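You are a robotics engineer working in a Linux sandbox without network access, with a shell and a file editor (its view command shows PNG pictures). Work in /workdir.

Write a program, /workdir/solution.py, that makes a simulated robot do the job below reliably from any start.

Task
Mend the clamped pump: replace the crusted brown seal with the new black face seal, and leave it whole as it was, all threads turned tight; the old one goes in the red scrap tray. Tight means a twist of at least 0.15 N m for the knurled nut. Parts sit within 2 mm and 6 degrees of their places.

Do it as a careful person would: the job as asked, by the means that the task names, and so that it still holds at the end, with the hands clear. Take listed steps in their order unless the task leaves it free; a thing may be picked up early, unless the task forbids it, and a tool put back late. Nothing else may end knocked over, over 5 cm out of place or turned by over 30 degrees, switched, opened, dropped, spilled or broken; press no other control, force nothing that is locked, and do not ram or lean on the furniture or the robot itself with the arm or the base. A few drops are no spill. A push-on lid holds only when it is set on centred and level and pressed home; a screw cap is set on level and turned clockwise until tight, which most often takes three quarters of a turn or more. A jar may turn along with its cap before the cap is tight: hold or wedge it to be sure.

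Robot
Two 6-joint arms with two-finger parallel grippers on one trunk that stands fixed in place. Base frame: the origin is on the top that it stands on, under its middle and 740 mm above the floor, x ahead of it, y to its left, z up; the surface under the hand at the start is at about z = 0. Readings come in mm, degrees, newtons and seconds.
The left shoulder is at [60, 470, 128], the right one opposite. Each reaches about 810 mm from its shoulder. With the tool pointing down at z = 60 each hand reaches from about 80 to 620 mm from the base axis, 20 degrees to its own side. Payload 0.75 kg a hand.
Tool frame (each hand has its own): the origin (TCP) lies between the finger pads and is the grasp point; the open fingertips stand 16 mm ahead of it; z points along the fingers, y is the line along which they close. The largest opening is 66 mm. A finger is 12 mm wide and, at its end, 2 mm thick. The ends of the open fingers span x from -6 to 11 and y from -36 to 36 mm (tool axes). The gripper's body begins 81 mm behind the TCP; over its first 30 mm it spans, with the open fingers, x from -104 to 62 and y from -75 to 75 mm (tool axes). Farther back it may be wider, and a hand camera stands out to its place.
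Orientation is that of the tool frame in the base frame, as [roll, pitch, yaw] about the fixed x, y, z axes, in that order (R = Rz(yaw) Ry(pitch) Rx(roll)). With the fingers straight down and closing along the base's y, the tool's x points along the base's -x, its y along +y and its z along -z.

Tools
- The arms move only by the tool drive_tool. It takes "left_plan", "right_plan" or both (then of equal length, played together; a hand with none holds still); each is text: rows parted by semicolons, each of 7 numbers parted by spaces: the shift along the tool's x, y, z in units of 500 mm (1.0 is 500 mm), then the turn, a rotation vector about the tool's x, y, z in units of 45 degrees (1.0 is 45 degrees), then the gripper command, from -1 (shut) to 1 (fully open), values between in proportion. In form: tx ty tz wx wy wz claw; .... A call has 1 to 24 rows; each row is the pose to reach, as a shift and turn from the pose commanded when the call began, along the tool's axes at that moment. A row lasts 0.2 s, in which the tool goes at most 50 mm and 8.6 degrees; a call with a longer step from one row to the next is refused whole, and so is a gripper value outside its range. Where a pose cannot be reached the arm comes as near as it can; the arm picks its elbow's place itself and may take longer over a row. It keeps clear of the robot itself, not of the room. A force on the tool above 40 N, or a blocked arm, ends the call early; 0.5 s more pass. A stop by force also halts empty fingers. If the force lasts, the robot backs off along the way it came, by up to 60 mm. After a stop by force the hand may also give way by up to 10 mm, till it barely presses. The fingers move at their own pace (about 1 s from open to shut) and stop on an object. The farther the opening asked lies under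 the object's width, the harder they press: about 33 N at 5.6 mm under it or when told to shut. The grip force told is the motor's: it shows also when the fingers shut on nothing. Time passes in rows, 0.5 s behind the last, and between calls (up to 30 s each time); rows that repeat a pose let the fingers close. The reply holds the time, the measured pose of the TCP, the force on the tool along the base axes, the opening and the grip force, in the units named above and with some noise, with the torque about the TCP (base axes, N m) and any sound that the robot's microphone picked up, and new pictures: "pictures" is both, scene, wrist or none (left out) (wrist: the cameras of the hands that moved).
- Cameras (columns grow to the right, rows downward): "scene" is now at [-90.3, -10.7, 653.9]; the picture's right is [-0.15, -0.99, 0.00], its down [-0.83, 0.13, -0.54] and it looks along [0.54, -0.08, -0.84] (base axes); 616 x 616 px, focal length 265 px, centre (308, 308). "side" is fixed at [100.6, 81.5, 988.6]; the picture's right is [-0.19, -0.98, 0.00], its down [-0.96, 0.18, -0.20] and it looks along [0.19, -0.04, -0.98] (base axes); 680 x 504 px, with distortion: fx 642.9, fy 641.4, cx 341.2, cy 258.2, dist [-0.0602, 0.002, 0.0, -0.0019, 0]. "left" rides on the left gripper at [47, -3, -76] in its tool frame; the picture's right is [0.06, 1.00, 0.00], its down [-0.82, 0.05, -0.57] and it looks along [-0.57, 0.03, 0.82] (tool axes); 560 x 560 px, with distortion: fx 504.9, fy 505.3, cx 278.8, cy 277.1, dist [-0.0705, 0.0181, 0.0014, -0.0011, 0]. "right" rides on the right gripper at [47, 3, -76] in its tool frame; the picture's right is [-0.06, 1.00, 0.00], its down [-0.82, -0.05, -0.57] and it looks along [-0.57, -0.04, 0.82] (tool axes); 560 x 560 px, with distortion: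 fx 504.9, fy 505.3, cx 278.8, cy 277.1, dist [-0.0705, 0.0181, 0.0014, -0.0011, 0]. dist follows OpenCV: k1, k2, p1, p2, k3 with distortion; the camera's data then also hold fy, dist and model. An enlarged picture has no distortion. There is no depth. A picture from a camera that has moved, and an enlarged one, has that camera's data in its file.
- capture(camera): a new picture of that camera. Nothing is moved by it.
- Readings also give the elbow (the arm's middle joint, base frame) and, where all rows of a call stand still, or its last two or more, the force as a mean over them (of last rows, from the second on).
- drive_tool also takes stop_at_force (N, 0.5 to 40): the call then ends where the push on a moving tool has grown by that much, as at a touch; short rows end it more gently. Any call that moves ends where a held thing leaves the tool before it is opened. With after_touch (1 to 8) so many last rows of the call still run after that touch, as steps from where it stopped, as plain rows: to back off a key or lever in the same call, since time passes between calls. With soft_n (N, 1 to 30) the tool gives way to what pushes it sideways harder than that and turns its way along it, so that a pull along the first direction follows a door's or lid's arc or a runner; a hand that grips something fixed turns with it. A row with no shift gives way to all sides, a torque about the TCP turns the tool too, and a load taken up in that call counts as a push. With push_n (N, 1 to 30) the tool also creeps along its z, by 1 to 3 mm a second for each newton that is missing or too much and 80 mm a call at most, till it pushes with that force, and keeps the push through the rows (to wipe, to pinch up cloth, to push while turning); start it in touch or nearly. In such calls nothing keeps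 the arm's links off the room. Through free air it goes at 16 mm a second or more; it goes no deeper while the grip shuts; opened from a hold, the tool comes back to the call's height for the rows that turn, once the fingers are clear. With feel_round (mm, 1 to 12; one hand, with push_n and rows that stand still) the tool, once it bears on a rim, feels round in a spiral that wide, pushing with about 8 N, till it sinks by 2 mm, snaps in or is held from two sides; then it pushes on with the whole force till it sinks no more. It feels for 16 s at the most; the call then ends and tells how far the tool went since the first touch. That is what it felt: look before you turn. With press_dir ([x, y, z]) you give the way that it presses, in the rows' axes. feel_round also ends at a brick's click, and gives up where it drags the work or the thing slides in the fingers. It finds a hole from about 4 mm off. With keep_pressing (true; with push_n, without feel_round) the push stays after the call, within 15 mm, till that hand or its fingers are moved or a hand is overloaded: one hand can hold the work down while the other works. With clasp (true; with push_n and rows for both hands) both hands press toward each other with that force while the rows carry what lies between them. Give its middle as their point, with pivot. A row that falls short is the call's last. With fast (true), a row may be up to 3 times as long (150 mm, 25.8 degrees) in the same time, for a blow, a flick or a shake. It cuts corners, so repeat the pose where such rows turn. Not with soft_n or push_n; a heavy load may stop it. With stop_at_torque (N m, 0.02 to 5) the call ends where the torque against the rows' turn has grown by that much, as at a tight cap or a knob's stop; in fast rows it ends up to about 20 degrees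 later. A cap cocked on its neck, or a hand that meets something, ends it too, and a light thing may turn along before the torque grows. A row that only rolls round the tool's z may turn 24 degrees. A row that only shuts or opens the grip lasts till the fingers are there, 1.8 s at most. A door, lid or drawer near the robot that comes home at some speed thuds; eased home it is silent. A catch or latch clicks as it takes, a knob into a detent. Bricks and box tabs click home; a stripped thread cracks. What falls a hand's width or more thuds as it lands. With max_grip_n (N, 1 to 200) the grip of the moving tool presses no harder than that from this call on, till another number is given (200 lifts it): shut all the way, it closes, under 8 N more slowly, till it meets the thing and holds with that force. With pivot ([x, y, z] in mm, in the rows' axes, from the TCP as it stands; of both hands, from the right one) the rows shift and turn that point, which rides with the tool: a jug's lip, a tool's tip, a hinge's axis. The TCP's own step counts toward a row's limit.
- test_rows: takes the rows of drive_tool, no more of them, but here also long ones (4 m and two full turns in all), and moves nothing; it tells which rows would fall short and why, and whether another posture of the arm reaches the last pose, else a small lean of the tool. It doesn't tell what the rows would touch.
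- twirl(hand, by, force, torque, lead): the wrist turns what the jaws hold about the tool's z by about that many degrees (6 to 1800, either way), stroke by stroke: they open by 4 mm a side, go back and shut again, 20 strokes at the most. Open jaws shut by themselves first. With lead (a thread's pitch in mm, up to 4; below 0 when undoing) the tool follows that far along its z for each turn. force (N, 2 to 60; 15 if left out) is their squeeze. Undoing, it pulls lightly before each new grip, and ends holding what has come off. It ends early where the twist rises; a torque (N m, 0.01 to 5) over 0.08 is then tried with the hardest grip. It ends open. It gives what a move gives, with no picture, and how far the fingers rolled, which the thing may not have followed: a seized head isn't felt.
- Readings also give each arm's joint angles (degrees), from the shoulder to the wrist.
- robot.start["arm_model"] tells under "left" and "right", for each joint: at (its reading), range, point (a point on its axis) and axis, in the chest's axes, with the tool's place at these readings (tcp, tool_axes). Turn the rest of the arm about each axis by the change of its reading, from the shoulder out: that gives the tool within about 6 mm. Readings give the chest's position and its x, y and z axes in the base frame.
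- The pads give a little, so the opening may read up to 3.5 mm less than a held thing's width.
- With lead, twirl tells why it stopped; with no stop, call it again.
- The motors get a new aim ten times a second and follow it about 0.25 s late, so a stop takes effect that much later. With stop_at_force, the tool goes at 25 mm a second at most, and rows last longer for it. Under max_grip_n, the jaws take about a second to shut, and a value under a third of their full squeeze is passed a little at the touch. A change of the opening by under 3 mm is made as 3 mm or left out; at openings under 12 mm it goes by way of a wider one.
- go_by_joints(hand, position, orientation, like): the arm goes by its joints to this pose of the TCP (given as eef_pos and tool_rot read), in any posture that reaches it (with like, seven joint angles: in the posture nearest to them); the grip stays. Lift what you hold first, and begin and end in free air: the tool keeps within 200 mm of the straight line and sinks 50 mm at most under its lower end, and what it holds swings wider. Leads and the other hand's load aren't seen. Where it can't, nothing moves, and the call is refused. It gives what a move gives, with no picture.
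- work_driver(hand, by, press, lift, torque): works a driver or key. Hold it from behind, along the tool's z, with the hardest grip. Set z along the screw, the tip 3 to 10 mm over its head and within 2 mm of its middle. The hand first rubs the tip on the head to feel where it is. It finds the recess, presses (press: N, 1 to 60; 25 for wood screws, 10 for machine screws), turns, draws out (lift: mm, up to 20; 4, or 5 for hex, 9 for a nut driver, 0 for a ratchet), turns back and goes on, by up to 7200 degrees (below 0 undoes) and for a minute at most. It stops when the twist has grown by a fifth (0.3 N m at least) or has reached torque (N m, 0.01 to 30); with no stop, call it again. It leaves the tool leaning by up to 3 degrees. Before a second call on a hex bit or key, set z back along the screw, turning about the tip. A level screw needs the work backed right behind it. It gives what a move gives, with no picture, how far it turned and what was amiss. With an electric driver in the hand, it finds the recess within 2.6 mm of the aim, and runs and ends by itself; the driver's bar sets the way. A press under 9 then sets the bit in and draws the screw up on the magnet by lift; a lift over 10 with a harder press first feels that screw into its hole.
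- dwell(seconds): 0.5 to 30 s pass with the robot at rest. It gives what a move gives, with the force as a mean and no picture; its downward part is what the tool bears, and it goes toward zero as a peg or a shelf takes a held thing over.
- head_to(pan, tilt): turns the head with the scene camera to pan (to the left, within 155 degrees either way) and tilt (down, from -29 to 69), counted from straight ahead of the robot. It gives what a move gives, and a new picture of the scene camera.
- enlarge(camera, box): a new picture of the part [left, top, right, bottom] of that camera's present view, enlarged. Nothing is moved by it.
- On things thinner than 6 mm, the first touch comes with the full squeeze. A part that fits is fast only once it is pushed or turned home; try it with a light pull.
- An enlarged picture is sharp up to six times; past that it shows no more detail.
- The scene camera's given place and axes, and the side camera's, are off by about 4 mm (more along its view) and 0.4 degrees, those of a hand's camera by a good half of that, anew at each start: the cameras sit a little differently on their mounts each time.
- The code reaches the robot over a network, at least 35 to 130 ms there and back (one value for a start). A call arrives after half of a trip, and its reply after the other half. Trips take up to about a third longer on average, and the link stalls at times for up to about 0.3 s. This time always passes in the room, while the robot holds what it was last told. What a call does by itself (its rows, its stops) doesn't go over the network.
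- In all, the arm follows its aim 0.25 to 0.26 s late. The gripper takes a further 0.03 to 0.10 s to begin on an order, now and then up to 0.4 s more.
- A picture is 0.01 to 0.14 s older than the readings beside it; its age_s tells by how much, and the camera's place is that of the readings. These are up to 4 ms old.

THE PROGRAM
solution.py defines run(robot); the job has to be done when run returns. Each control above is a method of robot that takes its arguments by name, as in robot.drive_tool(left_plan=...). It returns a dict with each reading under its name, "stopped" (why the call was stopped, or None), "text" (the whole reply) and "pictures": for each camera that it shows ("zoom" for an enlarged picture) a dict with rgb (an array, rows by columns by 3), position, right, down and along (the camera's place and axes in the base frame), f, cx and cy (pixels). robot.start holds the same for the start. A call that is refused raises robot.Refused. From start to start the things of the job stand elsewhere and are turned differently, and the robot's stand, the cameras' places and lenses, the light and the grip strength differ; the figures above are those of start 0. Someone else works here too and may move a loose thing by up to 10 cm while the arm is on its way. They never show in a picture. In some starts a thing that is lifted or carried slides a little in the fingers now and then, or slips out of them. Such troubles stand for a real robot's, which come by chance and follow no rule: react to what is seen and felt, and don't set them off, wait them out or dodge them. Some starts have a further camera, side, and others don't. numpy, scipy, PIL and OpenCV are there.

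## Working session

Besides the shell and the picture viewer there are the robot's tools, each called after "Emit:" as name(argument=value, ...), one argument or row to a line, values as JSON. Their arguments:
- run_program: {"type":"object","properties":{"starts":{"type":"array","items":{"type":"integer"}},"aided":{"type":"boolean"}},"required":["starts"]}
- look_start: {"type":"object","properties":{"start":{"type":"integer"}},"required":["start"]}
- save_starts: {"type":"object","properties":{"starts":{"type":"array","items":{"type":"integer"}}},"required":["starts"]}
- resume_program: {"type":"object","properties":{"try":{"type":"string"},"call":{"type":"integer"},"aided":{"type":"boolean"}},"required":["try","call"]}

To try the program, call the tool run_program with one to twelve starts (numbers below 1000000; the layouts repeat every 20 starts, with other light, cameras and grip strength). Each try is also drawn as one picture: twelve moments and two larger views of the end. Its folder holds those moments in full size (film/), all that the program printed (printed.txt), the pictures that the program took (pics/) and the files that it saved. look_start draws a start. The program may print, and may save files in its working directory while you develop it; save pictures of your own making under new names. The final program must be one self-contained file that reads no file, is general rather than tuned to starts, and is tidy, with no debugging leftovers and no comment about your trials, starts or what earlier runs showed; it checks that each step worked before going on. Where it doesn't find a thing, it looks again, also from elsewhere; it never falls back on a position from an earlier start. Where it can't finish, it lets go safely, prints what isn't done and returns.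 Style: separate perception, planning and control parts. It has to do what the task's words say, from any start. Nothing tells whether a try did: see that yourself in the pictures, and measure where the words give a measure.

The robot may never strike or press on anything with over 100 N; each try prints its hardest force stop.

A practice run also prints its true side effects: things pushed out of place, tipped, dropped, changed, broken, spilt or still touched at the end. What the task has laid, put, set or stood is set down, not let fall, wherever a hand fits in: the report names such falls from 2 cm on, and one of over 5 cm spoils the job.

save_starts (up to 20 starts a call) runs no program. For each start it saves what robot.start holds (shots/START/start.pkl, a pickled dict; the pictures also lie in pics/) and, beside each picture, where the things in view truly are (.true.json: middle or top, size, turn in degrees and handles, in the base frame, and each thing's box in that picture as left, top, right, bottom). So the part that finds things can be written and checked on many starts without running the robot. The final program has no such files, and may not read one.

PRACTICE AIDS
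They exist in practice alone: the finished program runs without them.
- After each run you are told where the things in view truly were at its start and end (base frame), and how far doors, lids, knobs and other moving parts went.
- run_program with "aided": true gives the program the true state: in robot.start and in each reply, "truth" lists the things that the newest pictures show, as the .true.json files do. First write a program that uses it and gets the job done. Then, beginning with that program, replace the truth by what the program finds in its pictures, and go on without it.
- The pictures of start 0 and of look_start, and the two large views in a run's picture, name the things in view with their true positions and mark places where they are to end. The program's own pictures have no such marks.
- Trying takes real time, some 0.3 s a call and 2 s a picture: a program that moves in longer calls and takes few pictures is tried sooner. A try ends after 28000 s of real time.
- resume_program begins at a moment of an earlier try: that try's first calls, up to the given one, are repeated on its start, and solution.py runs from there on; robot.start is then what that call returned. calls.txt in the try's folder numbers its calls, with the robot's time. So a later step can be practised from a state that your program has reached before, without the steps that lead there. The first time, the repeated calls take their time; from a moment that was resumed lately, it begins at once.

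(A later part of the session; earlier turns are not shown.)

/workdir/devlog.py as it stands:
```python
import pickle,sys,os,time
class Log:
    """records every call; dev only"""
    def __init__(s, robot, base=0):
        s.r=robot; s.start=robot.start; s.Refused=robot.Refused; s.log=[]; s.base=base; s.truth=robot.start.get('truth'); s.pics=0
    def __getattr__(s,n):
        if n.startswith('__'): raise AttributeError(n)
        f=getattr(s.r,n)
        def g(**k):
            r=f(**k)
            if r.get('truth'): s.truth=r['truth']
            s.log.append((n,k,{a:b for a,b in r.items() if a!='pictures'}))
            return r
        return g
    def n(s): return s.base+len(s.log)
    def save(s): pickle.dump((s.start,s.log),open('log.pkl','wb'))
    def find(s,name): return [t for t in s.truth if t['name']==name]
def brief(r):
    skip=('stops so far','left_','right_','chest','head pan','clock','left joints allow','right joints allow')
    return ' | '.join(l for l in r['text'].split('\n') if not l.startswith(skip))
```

```bash
cd /workdir && cat src/g_arm.py src/h_watch.py; cat devtail.py; cat inject.py
```

```text
from f_planning import *
# ======================================================================
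# Control: the arms
# ======================================================================

class Link:
    """The robot's controls, with its latest readings."""

    def __init__(self, robot):
        self.robot, self.readings = robot, robot.start
        self.snaps = 0  # how many have been heard

    def call(self, control, **arguments):
        try:
            reply = getattr(self.robot, control)(**arguments)
        except self.robot.Refused as refusal:
            raise Trouble(f"{control} was refused: {refusal}") from refusal
        if "left_eef_pos" in reply:
            self.readings = reply
        self.snaps += "snap" in reply["text"]
        return reply

    def picture(self, camera, box=None):
        if box is None:
            return View(self.call("capture", camera=camera)["pictures"][camera])
        return View(self.call("enlarge", camera=camera, box=[int(edge) for edge in box])["pictures"]["zoom"])


class Arm:
    """One arm. Its poses are true poses: the readings, corrected by what its camera has seen."""

    GIVE = np.array([0.2, 0.2, 0.25, 0.8, 0.8, 0.8])  # of each joint, in degrees for a newton metre

    def __init__(self, link, side):
        self.link, self.side = link, side
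        self.chain = Chain(link.robot.start, side)
        self.aim = self.read_pose()  # what the motors were last told
        self.opening = FULL_OPENING
        self.camera = inverse(self.aim) @ View(link.robot.start["pictures"][side]).reported
        self.trim = np.zeros((2, 6))
        self.joints_at_fix = self.joints()
        self.calibrated = self.parked = False
        self.part = self.band = self.held = None  # what it holds, where, and its pose in the tool's frame

    def reading(self, name):
        return self.link.readings[f"{self.side}_{name}"]

    def read_pose(self):
        return pose(self.reading("eef_pos"), Rotation.from_euler("xyz", self.reading("tool_rot"), True).as_matrix())

    def joints(self):
        """The joint angles, sharpened by the reading of the tool's pose."""
        coarse = np.array(self.reading("joint angles"))[self.chain.used]
        frame, jacobian = self.chain.forward(coarse)
        weights = np.r_[[10] * 3, [15] * 3, [8] * 6]
        error = np.r_[difference(self.read_pose(), frame), np.zeros(6)]
        system = np.vstack([jacobian, np.eye(6)]) * weights[:, None]
        return coarse + np.linalg.lstsq(system, error * weights, rcond=None)[0]

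    def pose(self):
        return self.chain.pose_at(self.joints())

    def width(self):
        return self.reading("gripper_width")

    def push(self):
        """The force with which the tool bears down."""
        return self.reading("force")[2]

    def twist(self):
        """The torque against a clockwise turn of the hand."""
        return -float(self.read_pose()[:3, 2] @ self.reading("wrist_torque"))

    def look(self, box=None):
        view = self.link.picture(self.side, box)
        view.eye = self.pose() @ self.camera
        view.screens = [(finger_shape(self.width()), inverse(self.camera))]
        return view

    def correct(self, view, fit, place, loose=(0, 0, 0, 0, 0, 0)):
        """Learn where the arm is from the fit of a thing whose place is known, but for so much along each axis."""
        joints = self.joints()
        self.chain.drift(abs(joints - self.joints_at_fix).max())
        self.joints_at_fix = joints
        noise = np.linalg.inv(fit.information + 1e-4 * np.eye(6)) + np.diag(np.square(np.add(loose, 0.04)))
        self.chain.learn(joints, self.camera @ fit.frame, place, noise)
        view.eye = self.pose() @ self.camera

    def leads(self, joints):
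        """How far each joint's aim has to lie ahead of it, against friction and sag: going down, going up."""
        reach = math.dist(self.chain.forward(joints)[0][:2, 3], self.chain.shoulder[:2])
        return self.trim + [[-0.12, -0.0055 * reach, -0.76, -0.16, -0.3, -0.15],
                            [0.12, 0.55 - 0.0017 * reach, 0.12, 0.16, 0.22, 0.15]]

    def aim_for(self, joints, ways=0):
        """The aim that brings the joints here while they turn these ways (-1, 0 or 1)."""
        low, high = self.leads(joints)
        return self.chain.forward(joints + (low + high) / 2 + ways * (high - low) / 2)[0]

    def drive(self, aims, **options):
        """Send these aims as rows."""
        claw = np.clip(2 * self.opening / FULL_OPENING - 1, -1, 1)
        self.parked = False
        for first in range(0, len(aims), 24):
            steps = [inverse(self.aim) @ aim for aim in aims[first:first + 24]]
            rows = [[*(step[:3, 3] / 500), *(turn_vector(step) / 45), claw] for step in steps]
            plan = "; ".join(" ".join(f"{value:.6f}" for value in row) for row in rows)
            reply = self.link.call("drive_tool", **{f"{self.side}_plan": plan}, **options)
            self.aim = aims[first + len(steps) - 1]
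            if reply["stopped"] or "out of reach" in reply["text"]:
                self.anchor()
                raise Trouble(f"the {self.side} arm stopped: {reply['stopped'] or 'out of reach'}")

    def anchor(self):
        """Give the arm a known aim that keeps it where it is."""
        self.trim[:] = 0
        self.aim = self.aim_for(self.joints())
        self.link.call("go_by_joints", hand=self.side, position=self.aim[:3, 3].tolist(),
                       orientation=Rotation.from_matrix(self.aim[:3, :3]).as_euler("xyz", True).tolist(),
                       like=self.reading("joint angles"))

    def stations(self, start, end, step, straight=True):
        """Postures, a row apart, from one to another: with the TCP on a straight line, or joint by joint."""
        first, last = self.chain.pose_at(start)[:3, 3], self.chain.pose_at(end)[:3, 3]
        swing = abs(end - start)
        count = max(1, math.ceil(max(math.dist(first, last) / step, (swing[:5].max() + swing[5]) / 6)))
        path = []
        for share in np.arange(1, count + 1) / count:
            joints = start + share * (end - start)
            if straight:
                joints = self.chain.solve(pose(first + share * (last - first), self.chain.pose_at(joints)[:3, :3]), joints)
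            if joints is None:
                raise Trouble(f"the {self.side} arm can't reach along its way")
            path.append(joints)
        return path

    def follow(self, path, learn=True):
        """Go through these postures, with each joint's aim ahead of it by its friction."""
        ways, aims = np.zeros(6), []
        for before, joints in zip([self.joints()] + path, path):
            ways = np.where(abs(joints - before) > 0.03 / len(path), np.sign(joints - before), ways)
            aims.append(self.aim_for(joints, ways))
        self.drive(rows_through(self.aim, aims + [aims[-1]] * 2 + [self.aim_for(path[-1])]))
        if learn:
            miss = np.clip(path[-1] - self.joints(), -0.6, 0.6)
            self.trim += miss * (0.15 * abs(ways) + 0.3 * np.array([ways < 0, ways > 0]))

    def move(self, goal, step=15.0, learn=True):
        """Go straight to a pose nearby."""
        start = self.joints()
        end = self.chain.solve(goal, start)
        if end is None:
            raise Trouble(f"the {self.side} arm can't reach {goal[:3, 3].round()}")
        self.follow(self.stations(start, end, step), learn)

    def is_at(self, goal, within, height, point=(0, 0, FINGER_TIP)):
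        """Whether this point of the tool lies where it should, sideways and in height, and the tool is true."""
        now = self.pose()
        miss = apply(goal, point) - apply(now, point)
        return math.hypot(*miss[:2]) < within and abs(miss[2]) < height and \
            np.linalg.norm(difference(goal, now)[3:]) < within + 0.2

    def settle(self, goal, within=0.5, height=1.0, point=(0, 0, FINGER_TIP)):
        for slack in np.linspace(1, 1.75, 6):
            if self.is_at(goal, slack * within, slack * height, point):
                return
            self.move(goal, step=6)

    def lower(self, goal):
        """Go down toward the goal and past it until something bears the tool; tells how far above the goal."""
        height = self.pose()[2, 3] - goal[2, 3]
        for level in np.arange(height - 3.5, -25, -3.5):
            before = height
            self.move(shifted(goal, level * Z), step=2.5, learn=False)
            height = self.pose()[2, 3] - goal[2, 3]
            if height - level > 4 and before - height < 1 or height - level > 1 and self.push() > 8:
                break
        return height

    def press(self, force):
        """Bear down on what the tool touches, without tilting it."""
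        joints = self.joints()
        torques = -force * np.degrees(self.chain.forward(joints)[1][2]) / 1000
        aim = self.aim_for(joints, np.sign(torques) * (abs(torques) > 0.1 * force))
        aim = nudged(aim, self.chain.forward(joints)[1] @ (self.GIVE * torques))
        self.drive(rows_through(self.aim, [aim] * 2, 6))

    def relax(self):
        self.drive(rows_through(self.aim, [self.aim_for(self.joints())], 10))

    def roll_to(self, angle):
        """Turn only the hand, till it is rolled clockwise by this angle from its middle."""
        by = angle - self.rolled()
        count = max(1, math.ceil(abs(by) / 22))
        self.drive([self.aim @ upright(0, 0, 0, by * (i + 1) / count) for i in range(count)])

    def rolled(self):
        return self.joints()[5] * self.chain.roll_sense

    def grip(self, opening, force=200):
        self.opening = opening
        self.drive([self.aim] * 2, max_grip_n=force)
        return self.width()


def rows_through(start, aims, longest=45.0):
    """These aims, with more between those that are too far apart for one row."""
    rows = []
    for before, aim in zip([start] + aims, aims):
        step = difference(aim, before)
        count = max(1, math.ceil(max(np.linalg.norm(step[:3]) / longest, np.linalg.norm(step[3:]) / 8.2)))
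        rows += [nudged(before, step * (i + 1) / count) for i in range(count)]
    return rows


from g_arm import *
# ======================================================================
# Control: looking
# ======================================================================

def spun(frame, kind):
    """The pose turned a little about its own axis in steps, if that changes how this kind of part looks."""
    steps = int(min(42, kind.period / 2 - 1) / 6)
    return [frame @ upright(0, 0, 0, 6 * i) for i in sorted(range(-steps, steps + 1), key=abs)]


class Watch:
    """Keeps the scene up to date with the head's and the hands' cameras."""

    def __init__(self, link, scene):
        self.link, self.scene, self.head = link, scene, None
        self.overview = self.earlier = None  # the table as it is, and as it was when nothing was missing

    def enlarged(self, points, border=0):
        """An enlarged picture of the head's camera that takes in these points."""
        return self.link.picture("scene", self.head.box(points, border))

    def survey(self):
        """Look the table over; the arms have to be out of the way."""
        scene = self.scene
        self.head = self.head or View(self.link.call("head_to", pan=0, tilt=60)["pictures"]["scene"])
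        self.overview = Overview([self.enlarged([(x, side * y, 0) for x in (-60, 680) for y in (-20, 480)])
                                  for side in (-1, 1)])
        if scene.pump is None:
            scene.place_pump(self.find_pump())
        scene.tray = self.find_tray()
        for part in scene.parts:
            if not part.lost and not part.mounted:
                part.lost = not self.overview.shows(part.skin)
        scene.note_clutter(self.overview)

    def find_pump(self):
        """The pose of the pump, which has to be whole."""
        for guess in self.overview.pump_guesses()[:4]:
            view = self.enlarged([apply(guess, 60 * Z)], 52)
            guesses = [guess @ upright(0, 0, 0, yaw + half) for yaw in (-4, 0, 4) for half in (0, 180)]
            fit = match(view, self.scene.pump_shape(), guesses, 8, [5, 5, 3, 0.3, 0.3, 3])
            if fit.share > 0.65:
                return upright(*guess[:2, 3], 0, yaw_of(view.eye @ fit.frame))
        raise Trouble("no whole pump is in sight")

    def find_tray(self):
        guesses = self.overview.tray_guesses()
        if not guesses:
            raise Trouble("the scrap tray is not in sight")
        return guesses[0]

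    def check_tray(self, view):
        """Make sure that a hand's picture is red just inside where the tray's rim should be, and not just outside."""
        for margin in (-12, 12):
            ring = Shape()
            ring.box((-55 - margin, 55 + margin), (-45 - margin, 45 + margin), (0, 28), rims=(False, True))
            colours = view.colours(apply(inverse(view.eye) @ self.scene.tray, ring.points))
            if len(colours) > 10 and (red(colours[None]) == (margin < 0)).mean() < 0.8:
                raise Trouble("the scrap tray is not where it was")

    def check_fingers(self, arm):
        """Where the camera sits relative to the fingers, and how well they show."""
        view, shape, frame = arm.look(), finger_shape(arm.width()), inverse(arm.camera)
        fits = [refine(view, shape, start, [2.5] * 3 + [0.25] * 3, prior=frame)
                for start in search(view, shape, [frame], 45, shrink=2)]
        return max(fits, key=lambda fit: fit.count, default=Fit(frame))

    def fix(self, arm, view, first=False):
        """Learn where the arm is from the pump in its picture."""
        scene, shape = self.scene, self.scene.pump_shape()
        others = scene.known(without=[arm.part, scene.housing] if scene.housing.fitted else [arm.part])
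        fit = None if first else match(view, shape, [scene.pump], 10, [10, 10, 10, 1.5, 1.5, 1.5], others)
        if first or fit.share < 0.55:
            guesses = [scene.pump @ pose(axes=turn(swing))
                       for swing in itertools.product((0, -4, 4), (0, -4, 4), (0, -5, 5, -10, 10))]
            fit = match(view, shape, guesses, 45, [10, 10, 10, 4, 4, 4], () if first else others)
        if fit.count < 15 or fit.share < (0.55 if fit.count >= 60 else 0.68):
            raise Trouble(f"the {arm.side} hand doesn't make out the pump")
        arm.correct(view, fit, scene.pump)

    def seek(self, arm, part, points):
        """Look for a lost part, however it lies, round these points; gives its pose and whether that is sure."""
        scene, kind = self.scene, part.kind
        view = arm.look(arm.look().box(points[0] + (45 + kind.radius) * np.array([X, Y, -X, -Y])))
        others = [(PUMP, scene.pump), (TRAY, scene.tray), (STAND, np.eye(4)), *scene.known()]
        for fit in find_any(view, kind, thinned(points, 25), others):
            frame = view.eye @ fit.frame
            middle = apply(frame, kind.middle)
            taken = any(math.dist(middle, other.middle) < 9 for other in scene.parts if not other.lost)
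            sunk = apply(frame, kind.shape.skin)[:, 2].min() < -15
            hidden = fit.count < 0.35 * len(visible_edges(view, kind.shape, fit.frame, ())[0])
            if looks_like(view, kind, fit) and not (taken or sunk or hidden):
                return frame, fit.share > (0.6 if tilt_of(frame) < LEVEL else 0.78)
        raise Trouble(f"the {part.name} is not near {points[0].round()}")

    def locate(self, arm, part, radius):
        """See exactly where a part is that should be within radius of its known place; tells how far off its seat."""
        scene, kind, view = self.scene, part.kind, arm.look()
        if part.mounted:
            self.fix(arm, view)
        others = [(PUMP, scene.pump), *scene.known(without=[part])]
        fit = match(view, kind.shape, spun(part.frame, kind), 6 if part.mounted else radius,
                    [4, 4, 4, 1.5, 1.5, 4], others)
        if not looks_like(view, kind, fit):
            part.lost = True
            raise Trouble(f"the {part.name} is not where it was")
        frame, seat = kind.settled(view.eye @ fit.frame), scene.pump @ part.seat
        offset, floor = difference(view.eye @ fit.frame, seat), scene.floor(frame[:3, 3])
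        if part.mounted:
            height = np.clip(offset[2], 0, kind.gates[0] - 7) if kind is NUT or not part.fitted else 0
            part.frame = seat @ upright(0, 0, height, offset[5])
        else:
            if tilt_of(frame) < 1 and abs(frame[2, 3] - floor) < 12:
                arm.correct(view, fit, levelled(frame, floor), (100, 100, 0.3, 0.5, 0.5, 100))
            part.frame = kind.settled(view.eye @ fit.frame)
        return offset

    def regard(self, arm):
        """See how the part lies in the hand, where it may have slid, swung or twisted; gives the picture."""
        part, view = arm.part, arm.look()
        kind, tool = part.kind, view.eye @ inverse(arm.camera)
        fit = match(view, kind.shape, spun(tool @ arm.held, kind), 4, [1.5, 1.5, 1.5, 0.6, 0.6, 3])
        if fit.share < 0.8:
            pads = tool @ pose((PAD_MIDDLE, 0, FINGER_TIP - 3))
            guesses = [pads @ pose(axes=turn(swing * Y)) @ inverse(pads) @ shifted(tool @ arm.held, -drop * Z)
                       for drop in np.linspace(0, arm.band.height, 3) for swing in (0, -10, 10, -20, 20, -32, 32)]
            rough = match(view, kind.shape, guesses, 8, [4, 4, 4, 5, 5, 5])
            slid = polished(view, kind, match(view, kind.shape, spun(view.eye @ rough.frame, kind), 2, [3] * 6))
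            fit = slid if slid.share > fit.share + 0.1 and slid.count > 1.1 * fit.count else fit
        if not looks_like(view, kind, fit):
            raise Trouble(f"the {part.name} doesn't show well in the hand")
        arm.held = arm.camera @ fit.frame
        view.screens.append((kind.shape, fit.frame))
        return view




# ---------------- dev logging
import sys, pickle, time, traceback
sys.path.insert(0, '/workdir')
from devlog import Log, brief
np.set_printoptions(precision=2, suppress=True, linewidth=200)
_D = {'fits': []}
def note(*a):
    r = _D['robot']; print(r.n(), round(_D['job'].watch.link.readings.get('clock', 0)), *a, file=_D['file'], flush=True)
def _wrap(cls, name, after=None, before=None):
    f = getattr(cls, name)
    def g(*a, **k):
        if before: before(*a, **k)
        r = f(*a, **k)
        if after: after(r, *a, **k)
        return r
    setattr(cls, name, g)
def _pic(r, link, *a, **k): r.n = _D['robot'].n()
_wrap(Link, 'picture', _pic)
def _call(r, link, c, **k):
    b = brief(r) if c not in ('capture', 'enlarge', 'head_to') else ''
    if b.strip(): note('   TEXT', c, b[:200])
_wrap(Link, 'call', _call)
_match = match
def match(view, shape, guesses, radius, slack, others=()):
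    f = _match(view, shape, guesses, radius, slack, others)
    name = {id(NUT.shape): 'nut', id(HOUSING.shape): 'housing', id(IMPELLER.shape): 'impeller', id(OLD_SEAL.shape): 'old', id(NEW_SEAL.shape): 'new', id(TRAY): 'tray'}.get(id(shape), 'body' if len(shape.cylinders) > 6 else 'open')
    who = sys._getframe(1).f_code.co_name.replace('<listcomp>', 'match_any').replace('find_any', 'match_any')
    _D['fits'].append(dict(n=getattr(view, 'n', -1), name=name, who=who, frame=f.frame, share=f.share, count=f.count, eye=view.eye.copy(), guess=guesses[0],
                           screens=[(len(s.points), fr) for s, fr in view.screens], fitted=[p.fitted for p in _D['job'].scene.parts], state=[(p.name, p.mounted, p.lost, p.frame) for p in _D['job'].scene.parts], pump=_D['job'].scene.pump,
                           cams={s: (a.camera, a.width()) for s, a in _D['job'].hands.arms.items()}))
    if who not in ('match_any', 'find_any', 'polished') or f.share > 0.6: note('     ', who, name, round(f.share, 2), f.count, difference(view.eye @ f.frame, guesses[0]), round(tilt_of(guesses[0])))
    return f
def _step(job, step):
    note('STEP', getattr(step, 'func', step).__name__, [getattr(a, 'name', a) for a in getattr(step, 'args', ())])
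_wrap(Job, 'persist', before=_step)
_wrap(Trouble, '__init__', before=lambda s, m='': note('TROUBLE', m))
def _plan(t, pl, part, *a, **k):
    if t.side: note(' plan', part.name, t.side, round(t.cost, 1), 'final' if t.final else 'relay', 'from', part.frame[:3, 3], 'to', t.goal[:3, 3], 'az', round(wrap(yaw_of(part.frame @ t.grasp) - 180)), round(wrap(yaw_of(t.goal @ t.grasp) - 180)), 'tilt', round(math.degrees(math.asin(t.grasp[2, 0]))))
_wrap(Planner, 'to_table', _plan); _wrap(Planner, 'to_place', _plan)
_wrap(Planner, 'righting', lambda t, pl, part: note(' righting', part.name, round(tilt_of(part.frame)), part.middle, t.side, round(t.cost, 1), t.band, *((round(tilt_of(t.goal)), t.goal[:3, 3], 'lean', round(180 - tilt_of(part.frame @ t.grasp)), round(180 - tilt_of(t.goal @ t.grasp))) if t.side else ())))
_wrap(Watch, 'seek', lambda r, w, arm, part, pts: note('  seek', part.name, pts[0], len(pts), f'found {apply(r[0], part.kind.middle)} tilt {tilt_of(r[0]):.0f} sure {r[1]}'))
_wrap(Watch, 'check_fingers', lambda f, w, arm: note('  fingers', arm.side, round(f.share, 2), difference(arm.camera @ f.frame, np.eye(4))))
_wrap(Arm, 'lower', lambda h, arm, goal: note('  lower', round(h, 1), difference(arm.pose(), goal), arm.reading('force')))
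_wrap(Arm, 'press', lambda s, arm, force: force > 2 and note('  press', force, arm.pose()[:3, 3], round(180 - tilt_of(arm.pose()), 1), arm.reading('force')))
_wrap(Arm, 'grip', lambda w, arm, opening, force=200: opening == 0 and note('  grip', w, arm.reading('grasp_force'), round(arm.rolled())))
_wrap(Arm, 'twist', lambda t, arm: note('  twist', round(t, 2), round(arm.rolled()), arm.width()))
_wrap(Watch, 'regard', lambda v, w, arm: note('  held', arm.part.name, arm.held[:3, 3], 'tilt', round(tilt_of(arm.pose() @ arm.held), 1), 'w', arm.width()))
_wrap(Wrench, 'gauge', lambda h, w, roll: note('  gauge', round(h, 2)))
_wrap(Hands, 'travel', lambda r, h, arm, goal, *a: note('  at', arm.side, goal[:3, 3].round(), difference(arm.pose(), goal)[:3].round(1)))
_wrap(Hands, 'calibrate', lambda r, h, arm: note('  errors', arm.side, arm.chain.errors))
_init = Job.__init__
def _job(self, robot): _init(self, robot); _D['job'] = self
Job.__init__ = _job
_run = run
def run(robot):
    _D['robot'] = robot = Log(robot); _D['file'] = open('notes.txt', 'w'); t = time.time()
    try: _run(robot)
    finally:
        robot.save(); pickle.dump(_D['fits'], open('fits.pkl', 'wb')); print('real', round(time.time() - t), 'cpu', round(time.process_time()), 'calls', robot.n())
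_wrap(Wrench, 'stroke', lambda r, w, *a: note('  rise', round(w.nut.rise, 2)))
try: exec(open('/workdir/devextra.py').read())
except FileNotFoundError: pass
import random
_follow = Arm.follow
_inj = {}
def _f(arm, path, learn=True):
    if 'plan' not in _inj:
        rnd = _inj['rnd'] = random.Random(str(_D['robot'].start['left_eef_pos']) + str(_D['robot'].start['right_force']))
        keys = [('left nut', 1), ('right nut', 1), ('housing', 1), ('impeller', 1), ('old seal', 1), ('new seal', 1), ('impeller', 2), ('housing', 2), ('left nut', 2), ('right nut', 2)]
        _inj['plan'] = {k: rnd.choice([0.0, 0.25, 0.4, 0.55, 0.7, 1.0]) for k in rnd.sample(keys, 2)}; _inj['n'] = {}
        note('INJECT', _inj['plan'])
    stack = [f.name for f in traceback.extract_stack(limit=8)]
    if arm.part and 'travel' in stack and ('set_down' in stack or 'insert' in stack):
        name = arm.part.name
        key = (name, 2 if 'insert' in stack and name != 'new seal' else 1)
        if key in _inj['plan']:
            k = int(len(path) * _inj['plan'].pop(key))
            if k: _follow(arm, path[:k], False)
            note('DROP', name, (arm.pose() @ arm.held)[:3, 3]); print('  injected drop', name, (arm.pose() @ arm.held)[:3, 3].round())
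            arm.grip(arm.band.width + 6); arm.grip(0)
            raise Trouble('injected')
    return _follow(arm, path, learn)
Arm.follow = _f
```

```bash
cd /workdir && cat runs/029_start113/printed.txt | tail -30; grep -n "STEP\|TROUBLE\|twist\|gauge\|rise\|DROP" runs/029_start113/notes.txt | tail -150
```

```text
  the right arm stopped: stopped in row 6 (right hand): the held thing left the tool; the commanded pose is now the measured one
  injected drop impeller [261.  57. 129.]
  injected
  injected drop right nut [228. -17.  97.]
  injected
  the right nut doesn't run on its thread
  the right nut doesn't get tight
  the right nut doesn't get tight
  the right nut doesn't get tight
  the right nut doesn't get tight
  the right nut doesn't get tight
Could not turn the right nut snug: it didn't work in several tries.
Not done: turn the right nut snug; tighten the left nut; tighten the right nut; check the pump and the tray.
real 2484 cpu 147 calls 1812
1331:1614 2597   twist -0.01 -34 19.4
1332:1615 2598   twist -0.0 -14 19.4
1333:1616 2600   twist 0.03 5 19.4
1334:1617 2601   twist 0.04 25 19.4
1335:1618 2602   twist 0.02 45 19.4
1336:1619 2603   twist -0.01 65 19.4
1337:1620 2605   twist 0.01 85 19.4
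1338:1621 2606   twist 0.04 105 19.4
1339:1622 2607   twist 0.03 126 19.4
1340:1623 2608   twist 0.03 146 19.4
1341:1625 2610   rise -4.51
1342:1625 2610 TROUBLE the right nut doesn't get tight
1349:1633 2629   gauge -1.52
1351:1638 2636   twist 0.03 -134 20.9
1352:1639 2637   twist 0.03 -115 20.9
1353:1640 2639   twist 0.0 -95 20.9
1354:1641 2640   twist 0.02 -75 20.9
1355:1642 2641   twist 0.04 -55 20.9
1356:1643 2642   twist 0.02 -34 20.9
1357:1644 2644   twist 0.01 -14 20.9
1358:1645 2645   twist 0.05 5 20.9
1359:1646 2646   twist 0.05 25 20.9
1360:1647 2647   twist -0.02 45 20.9
1361:1648 2648   twist 0.04 65 20.9
1362:1649 2650   twist 0.04 85 20.9
1363:1650 2651   twist 0.04 106 20.9
1364:1651 2652   twist 0.07 125 20.9
1365:1652 2654   twist 0.03 145 20.9
1366:1654 2656   rise -3.68
1369:1656 2659   gauge -2.47
1371:1660 2665   twist 0.07 -135 20.5
1372:1661 2666   twist -0.0 -115 20.5
1373:1662 2667   twist -0.0 -95 20.5
1374:1663 2668   twist 0.02 -75 20.5
1375:1664 2670   twist 0.05 -55 20.5
1376:1665 2671   twist 0.04 -35 20.5
1377:1666 2672   twist 0.06 -15 20.5
1378:1667 2674   twist 0.01 5 20.5
1379:1668 2675   twist -0.0 25 20.5
1380:1669 2676   twist 0.06 45 20.5
1381:1670 2677   twist 0.02 65 20.5
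1382:1671 2678   twist 0.04 85 20.5
1383:1672 2680   twist -0.01 105 20.5
1384:1673 2681   twist 0.05 125 20.5
1385:1674 2682   twist 0.05 145 20.5
1386:1676 2684   rise -4.35
1389:1678 2688   gauge -2.53
1391:1683 2695   twist -0.0 -135 19.4
1392:1684 2696   twist -0.01 -115 19.4
1393:1685 2697   twist 0.06 -95 19.4
1394:1686 2698   twist 0.06 -75 19.4
1395:1687 2700   twist 0.02 -55 19.4
1396:1688 2701   twist 0.04 -35 19.4
1397:1689 2702   twist 0.07 -15 19.4
1398:1690 2703   twist 0.05 5 19.4
1399:1691 2704   twist 0.05 25 19.4
1400:1692 2706   twist 0.04 45 19.4
1401:1693 2707   twist 0.05 65 19.4
1402:1694 2708   twist 0.02 85 19.4
1403:1695 2709   twist 0.0 105 19.4
1404:1696 2711   twist 0.02 125 19.4
1405:1697 2712   twist 0.03 145 19.4
1406:1699 2714   rise -5.01
1409:1701 2717   gauge -2.56
1411:1704 2722   twist 0.03 -134 20.5
1412:1705 2723   twist 0.0 -114 20.5
1413:1706 2724   twist 0.01 -95 20.5
1414:1707 2725   twist 0.05 -75 20.5
1415:1708 2726   twist 0.06 -54 20.5
1416:1709 2728   twist 0.01 -34 20.5
1417:1710 2729   twist 0.02 -15 20.5
1418:1711 2730   twist 0.06 6 20.5
1419:1712 2731   twist 0.01 26 20.5
1420:1713 2733   twist 0.08 45 20.5
1421:1714 2734   twist 0.02 65 20.5
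1422:1715 2735   twist 0.03 86 20.5
1423:1716 2736   twist 0.03 106 20.5
1424:1717 2738   twist -0.0 126 20.5
1425:1718 2739   twist 0.02 145 20.5
1426:1720 2741   rise -5.68
1429:1722 2744   gauge -2.23
1431:1725 2749   twist 0.02 -135 20.5
1432:1726 2750   twist 0.02 -115 20.5
1433:1727 2751   twist 0.01 -94 20.5
1434:1728 2752   twist 0.06 -75 20.5
1435:1729 2754   twist 0.02 -54 20.5
1436:1730 2755   twist -0.01 -34 20.5
1437:1731 2756   twist 0.07 -14 20.5
1438:1732 2757   twist 0.04 5 20.5
1439:1733 2758   twist 0.01 25 20.5
1440:1734 2760   twist -0.04 46 20.5
1441:1735 2761   twist 0.01 65 20.5
1442:1736 2762   twist 0.02 86 20.5
1443:1737 2763   twist 0.02 105 20.5
1444:1738 2765   twist 0.06 126 20.5
1445:1739 2766   twist 0.02 146 20.5
1446:1741 2768   rise -4.62
1449:1743 2771   gauge -2.34
1451:1749 2780   twist 0.02 -134 19.4
1452:1750 2781   twist 0.05 -115 19.4
1453:1751 2783   twist 0.01 -94 19.4
1454:1752 2784   twist 0.05 -74 19.4
1455:1753 2785   twist 0.05 -55 19.4
1456:1754 2786   twist 0.05 -35 19.4
1457:1755 2788   twist 0.02 -14 19.4
1458:1756 2789   twist 0.03 5 19.4
1459:1757 2790   twist 0.02 25 19.4
1460:1758 2791   twist 0.04 46 19.4
1461:1759 2793   twist 0.06 65 19.4
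1462:1760 2794   twist 0.02 85 19.4
1463:1761 2795   twist 0.0 105 19.4
1464:1762 2796   twist 0.03 126 19.4
1465:1763 2798   twist 0.04 146 19.4
1466:1765 2800   rise -5.29
1469:1767 2803   gauge -2.41
1471:1770 2808   twist 0.02 -134 20.9
1472:1771 2809   twist 0.02 -114 20.9
1473:1772 2810   twist -0.01 -94 20.9
1474:1773 2811   twist 0.01 -75 20.9
1475:1774 2813   twist 0.07 -55 20.9
1476:1775 2814   twist 0.03 -35 20.9
1477:1776 2815   twist 0.02 -14 20.9
1478:1777 2816   twist 0.03 6 20.9
1479:1778 2818   twist 0.01 25 20.9
1480:1779 2819   twist 0.03 45 20.9
1481:1780 2820   twist 0.04 65 20.9
1482:1781 2821   twist 0.01 86 20.9
1483:1782 2823   twist 0.02 105 20.9
1484:1783 2824   twist 0.03 126 20.9
1485:1784 2825   twist 0.04 146 20.9
1486:1786 2827   rise -4.51
1489:1788 2830   gauge -2.4
1491:1794 2839   twist 0.04 -135 20.5
1492:1795 2840   twist 0.07 -114 20.5
1493:1796 2842   twist 0.05 -94 20.5
1494:1797 2843   twist 0.04 -75 20.5
1495:1798 2844   twist 0.04 -54 20.5
1496:1799 2845   twist 0.0 -35 20.5
1497:1800 2846   twist 0.03 -14 20.5
1498:1801 2848   twist 0.01 5 20.5
1499:1802 2849   twist 0.0 26 20.5
1500:1803 2850   twist 0.05 46 20.5
1501:1804 2851   twist 0.04 66 20.5
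1502:1805 2853   twist 0.01 85 20.5
1503:1806 2854   twist 0.05 106 20.5
1504:1807 2855   twist 0.02 126 20.5
1505:1808 2856   twist -0.02 145 20.5
1506:1810 2858   rise -5.18
1507:1810 2858 TROUBLE the right nut doesn't get tight
1508:1810 2858 TROUBLE it didn't work in several tries
```

```bash
cd /workdir && grep -n "STEP\|TROUBLE\|gauge\|rise\|DROP\|lower\|TEXT" runs/029_start113/notes.txt | sed -n '/put_on..\?.housing/,$p' | head -120; ls runs/029_start113; cat lg3.py
```

```text
365:467 869 STEP put_on ['housing']
393:506 930   lower -0.0 [ 0.59 -0.43 -0.02 -0.38 -0.26  0.04] [2.3, -3.7, 8.9]
398:512 938 STEP put_on ['left nut']
417:538 979   lower 5.0 [-0.49  0.08  5.01 -0.47 -0.22 -0.04] [-1.7, 3.3, 4.3]
420:542 982 STEP run_down []
426:546 987   gauge 6.33
428:554 1002   rise 4.11
431:556 1005   gauge 5.17
433:562 1015   rise 3.43
436:564 1019   gauge 4.57
438:570 1030   rise 2.74
441:572 1033   gauge 3.82
443:579 1045   rise 2.06
446:581 1049   gauge 2.98
448:588 1061   rise 1.37
451:590 1065   gauge 1.87
453:596 1075   rise 0.68
456:598 1079   gauge 1.34
458:605 1089   rise 0.35
459:606 1091 STEP put_on ['right nut']
468:619 1112 DROP right nut [228.35 -17.4   96.56]
469:620 1113    TEXT drive_tool heard: thud
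471:621 1115 TROUBLE injected
507:653 1188   lower -2.0 [ 0.63 -1.28 -2.03 -0.6  -0.36  0.31] [-1.0, 4.0, 2.5]
539:689 1264   lower -3.0 [ 0.63 -0.44 -2.97 -0.34 -0.08  0.09] [2.2, -5.1, 10.5]
569:721 1333   lower -1.7 [ 0.67 -1.32 -1.68 -0.57 -0.18  0.17] [-1.4, 5.7, 1.7]
604:756 1396   lower -3.4 [ 0.26  0.67 -3.43  0.58 -0.37  0.25] [1.4, 2.9, 2.3]
607:760 1400 STEP make_snug []
614:765 1412   gauge -1.73
616:773 1426   rise 0.85
619:775 1430   gauge -2.54
621:781 1438   rise -0.85
624:783 1441   gauge -2.23
626:791 1455   rise -0.16
629:793 1459   gauge -2.86
631:799 1470   rise -0.82
634:801 1473   gauge -3.02
636:808 1485   rise -0.14
639:810 1489   gauge -2.8
641:816 1499   rise -0.78
644:818 1503   gauge -3.11
646:824 1513   rise -0.1
649:826 1517   gauge -3.18
651:832 1528   rise -0.96
654:834 1531   gauge -3.23
656:842 1545   rise -0.27
659:844 1548   gauge -3.45
661:850 1558   rise -1.18
664:852 1562   gauge -3.23
666:860 1576   rise -0.49
669:862 1579   gauge -3.17
671:868 1590   rise -1.14
674:870 1594   gauge -2.85
676:878 1607   rise -0.46
679:880 1610   gauge -3.19
681:887 1622   rise -1.14
682:887 1622 TROUBLE the right nut doesn't run on its thread
689:895 1640   gauge -1.49
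706:917 1668   rise -1.81
709:919 1672   gauge -2.19
726:940 1698   rise -2.47
729:942 1702   gauge -2.21
746:962 1727   rise -3.14
749:964 1730   gauge -2.37
766:983 1754   rise -3.8
769:985 1758   gauge -2.6
786:1005 1783   rise -4.47
789:1007 1786   gauge -2.46
806:1026 1810   rise -5.14
809:1028 1813   gauge -2.37
826:1049 1840   rise -4.42
829:1051 1843   gauge -2.38
846:1070 1867   rise -5.09
847:1070 1867 TROUBLE the right nut doesn't get tight
854:1078 1885   gauge -1.66
871:1100 1913   rise -4.04
874:1104 1920   gauge -2.46
891:1125 1946   rise -4.71
894:1127 1950   gauge -2.49
911:1148 1976   rise -5.37
914:1151 1981   gauge -2.41
931:1170 2005   rise -4.56
934:1172 2008   gauge -2.49
951:1191 2032   rise -5.23
954:1193 2036   gauge -2.11
971:1214 2062   rise -4.33
974:1216 2065   gauge -2.32
991:1236 2090   rise -5.0
994:1240 2096   gauge -2.28
1011:1259 2120   rise -4.31
1012:1259 2120 TROUBLE the right nut doesn't get tight
1019:1267 2138   gauge -1.54
1036:1288 2166   rise -3.59
1039:1290 2169   gauge -2.27
1056:1310 2194   rise -4.26
1059:1312 2198   gauge -2.34
1076:1332 2223   rise -4.92
1079:1334 2226   gauge -2.25
1096:1353 2250   rise -4.25
1099:1355 2253   gauge -2.23
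1116:1375 2278   rise -4.92
1119:1378 2283   gauge -2.31
1136:1400 2311   rise -4.28
1139:1402 2314   gauge -2.41
1156:1421 2338   rise -4.95
1159:1423 2342   gauge -2.5
1176:1442 2365   rise -5.61
1177:1442 2365 TROUBLE the right nut doesn't get tight
1184:1450 2383   gauge -1.45
1201:1470 2409   rise -4.2
1204:1472 2413   gauge -2.46
1221:1492 2438   rise -4.86
1224:1494 2441   gauge -2.26
1241:1516 2469   rise -4.23
1244:1518 2472   gauge -2.36
1261:1537 2496   rise -4.89
1264:1539 2500   gauge -2.51
1281:1560 2526   rise -5.56
1284:1562 2529   gauge -2.47
1301:1582 2555   rise -4.68
calls.txt
film
film.png
fits.pkl
log.pkl
notes.txt
pics
printed.txt
solution.py
import sys; from dev import *
from g_arm import *
from devlog import brief
d=glob.glob('runs/'+sys.argv[1]+'*')[0]; start,log=pickle.load(open(d+'/log.pkl','rb'))
for i in range(int(sys.argv[2]),min(len(log),int(sys.argv[3]))+1):
    n,k,r=log[i-1]
    side='left' if ('left_plan' in k or k.get('hand')=='left' or k.get('camera')=='left') else 'right'
    s=''
    if side+'_plan' in k:
        rows=np.array([[float(x) for x in row.split()] for row in k[side+'_plan'].split(';')]); s=f"{len(rows)}r {(rows[-1,:3]*500).round(1)}"
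    if n in('capture','enlarge'):
        print(i,n[:3],[(t['centre'],t['yaw'],t['tilt']) for t in r.get('truth') or [] if t['name'] in ('knurled nut','pump housing') and t['centre'][2]>50]); continue
    if len(sys.argv)>4 and r[side+'_grasp_force']<5: continue
    print(i,n[:5],s,r[side+'_eef_pos'],'j6',r[side+'_joint angles'][-1],'F',r[side+'_force'],'T',r[side+'_wrist_torque'][2],'w',r[side+'_gripper_width'],brief(r)[:50])
```

```bash
cd /workdir && cat runs/029_start123/printed.txt | tail -30;  grep -n "STEP\|TROUBLE\|gauge\|rise\|DROP\|lower\|TEXT" runs/029_start123/notes.txt | sed -n '/put_on..\?.housing/,$p' | head -100
```

```text
  injected drop right nut [337.  97. 157.]
  injected
  injected drop housing [268. 185. 113.]
  injected
  the right arm stopped: stopped in row 15 (right hand): the held thing left the tool; the commanded pose is now the measured one
  the right nut doesn't get tight
  the right nut doesn't get tight
  the right nut doesn't get tight
  the right nut doesn't get tight
  the right nut doesn't get tight
  the right nut doesn't get tight
Could not turn the right nut snug: it didn't work in several tries.
Not done: turn the right nut snug; tighten the left nut; tighten the right nut; check the pump and the tray.
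real 2885 cpu 320 calls 1845
447:496 1089 STEP put_on ['housing']
460:518 1129   lower 0.1 [0.43 0.93 0.11 0.33 0.03 0.03] [-1.2, -5.2, 2.1]
501:565 1205   lower 0.3 [ 0.29 -0.51  0.25 -0.43 -0.39  0.03] [-2.7, 2.8, 1.8]
506:571 1212 STEP put_on ['left nut']
548:616 1278   lower 5.5 [ 0.59  0.36  5.51 -0.18 -0.2   0.08] [4.4, -4.3, 8.5]
551:620 1282 STEP run_down []
557:624 1287   gauge 4.96
559:631 1299   rise 4.11
562:633 1303   gauge 4.41
564:639 1313   rise 3.43
567:641 1317   gauge 3.82
569:648 1329   rise 2.74
572:650 1332   gauge 3.01
574:658 1345   rise 2.05
577:660 1349   gauge 2.71
579:666 1359   rise 1.37
582:668 1363   gauge 1.77
584:674 1373   rise 0.68
587:676 1376   gauge 1.07
589:683 1387   rise 0.35
590:684 1389 STEP put_on ['right nut']
618:737 1464   lower -3.3 [ 0.2  -0.44 -3.28 -0.45 -0.33 -0.02] [0.8, -1.5, 2.2]
621:741 1468 STEP make_snug []
627:745 1473   gauge -3.27
629:753 1485   rise 0.65
632:755 1486   gauge -2.9
649:775 1511   rise -1.79
652:777 1514   gauge -2.63
669:797 1539   rise -2.46
672:799 1542   gauge -2.45
689:819 1568   rise -3.12
692:821 1571   gauge -2.52
709:840 1595   rise -3.79
712:842 1598   gauge -2.5
729:862 1623   rise -4.45
732:864 1626   gauge -2.58
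749:883 1650   rise -5.12
752:885 1653   gauge -2.41
769:905 1678   rise -4.43
772:907 1682   gauge -2.52
789:927 1707   rise -5.1
790:927 1707 TROUBLE the right nut doesn't get tight
797:935 1724   gauge -2.62
814:958 1753   rise -5.77
817:960 1757   gauge -2.48
834:980 1782   rise -4.79
837:982 1786   gauge -2.51
854:1001 1809   rise -5.46
857:1003 1813   gauge -2.56
874:1024 1839   rise -4.68
877:1026 1842   gauge -2.57
894:1046 1867   rise -5.34
897:1048 1871   gauge -2.5
914:1067 1894   rise -4.59
917:1069 1898   gauge -2.69
934:1088 1921   rise -5.25
937:1090 1924   gauge -2.63
954:1109 1948   rise -4.61
955:1109 1948 TROUBLE the right nut doesn't get tight
962:1117 1965   gauge -2.81
979:1139 1993   rise -5.27
982:1141 1996   gauge -2.6
999:1161 2021   rise -4.61
1002:1163 2025   gauge -2.8
1019:1184 2051   rise -5.27
1022:1186 2055   gauge -2.48
1039:1206 2080   rise -4.54
1042:1208 2083   gauge -2.57
1059:1229 2110   rise -5.21
1062:1231 2113   gauge -2.59
1079:1250 2137   rise -4.56
1082:1252 2140   gauge -2.63
1099:1273 2167   rise -5.23
1102:1275 2170   gauge -2.36
1119:1294 2194   rise -4.46
1120:1294 2194 TROUBLE the right nut doesn't get tight
1127:1304 2214   gauge -2.71
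1144:1324 2239   rise -5.13
1147:1326 2243   gauge -2.61
1164:1347 2269   rise -4.53
1167:1349 2272   gauge -2.53
1184:1369 2298   rise -5.2
1187:1371 2301   gauge -2.58
1204:1390 2324   rise -4.56
1207:1392 2328   gauge -2.4
1224:1413 2354   rise -5.22
1227:1415 2358   gauge -2.49
1244:1434 2381   rise -4.52
1247:1436 2385   gauge -2.55
1264:1457 2411   rise -5.19
1267:1459 2415   gauge -2.58
1284:1480 2441   rise -4.55
1285:1480 2441 TROUBLE the right nut doesn't get tight
1292:1488 2458   gauge -2.56
1309:1509 2485   rise -5.22
1312:1512 2490   gauge -2.65
1329:1533 2516   rise -4.6
1332:1535 2520   gauge -2.52
1349:1554 2543   rise -5.26
1352:1556 2547   gauge -2.66
```

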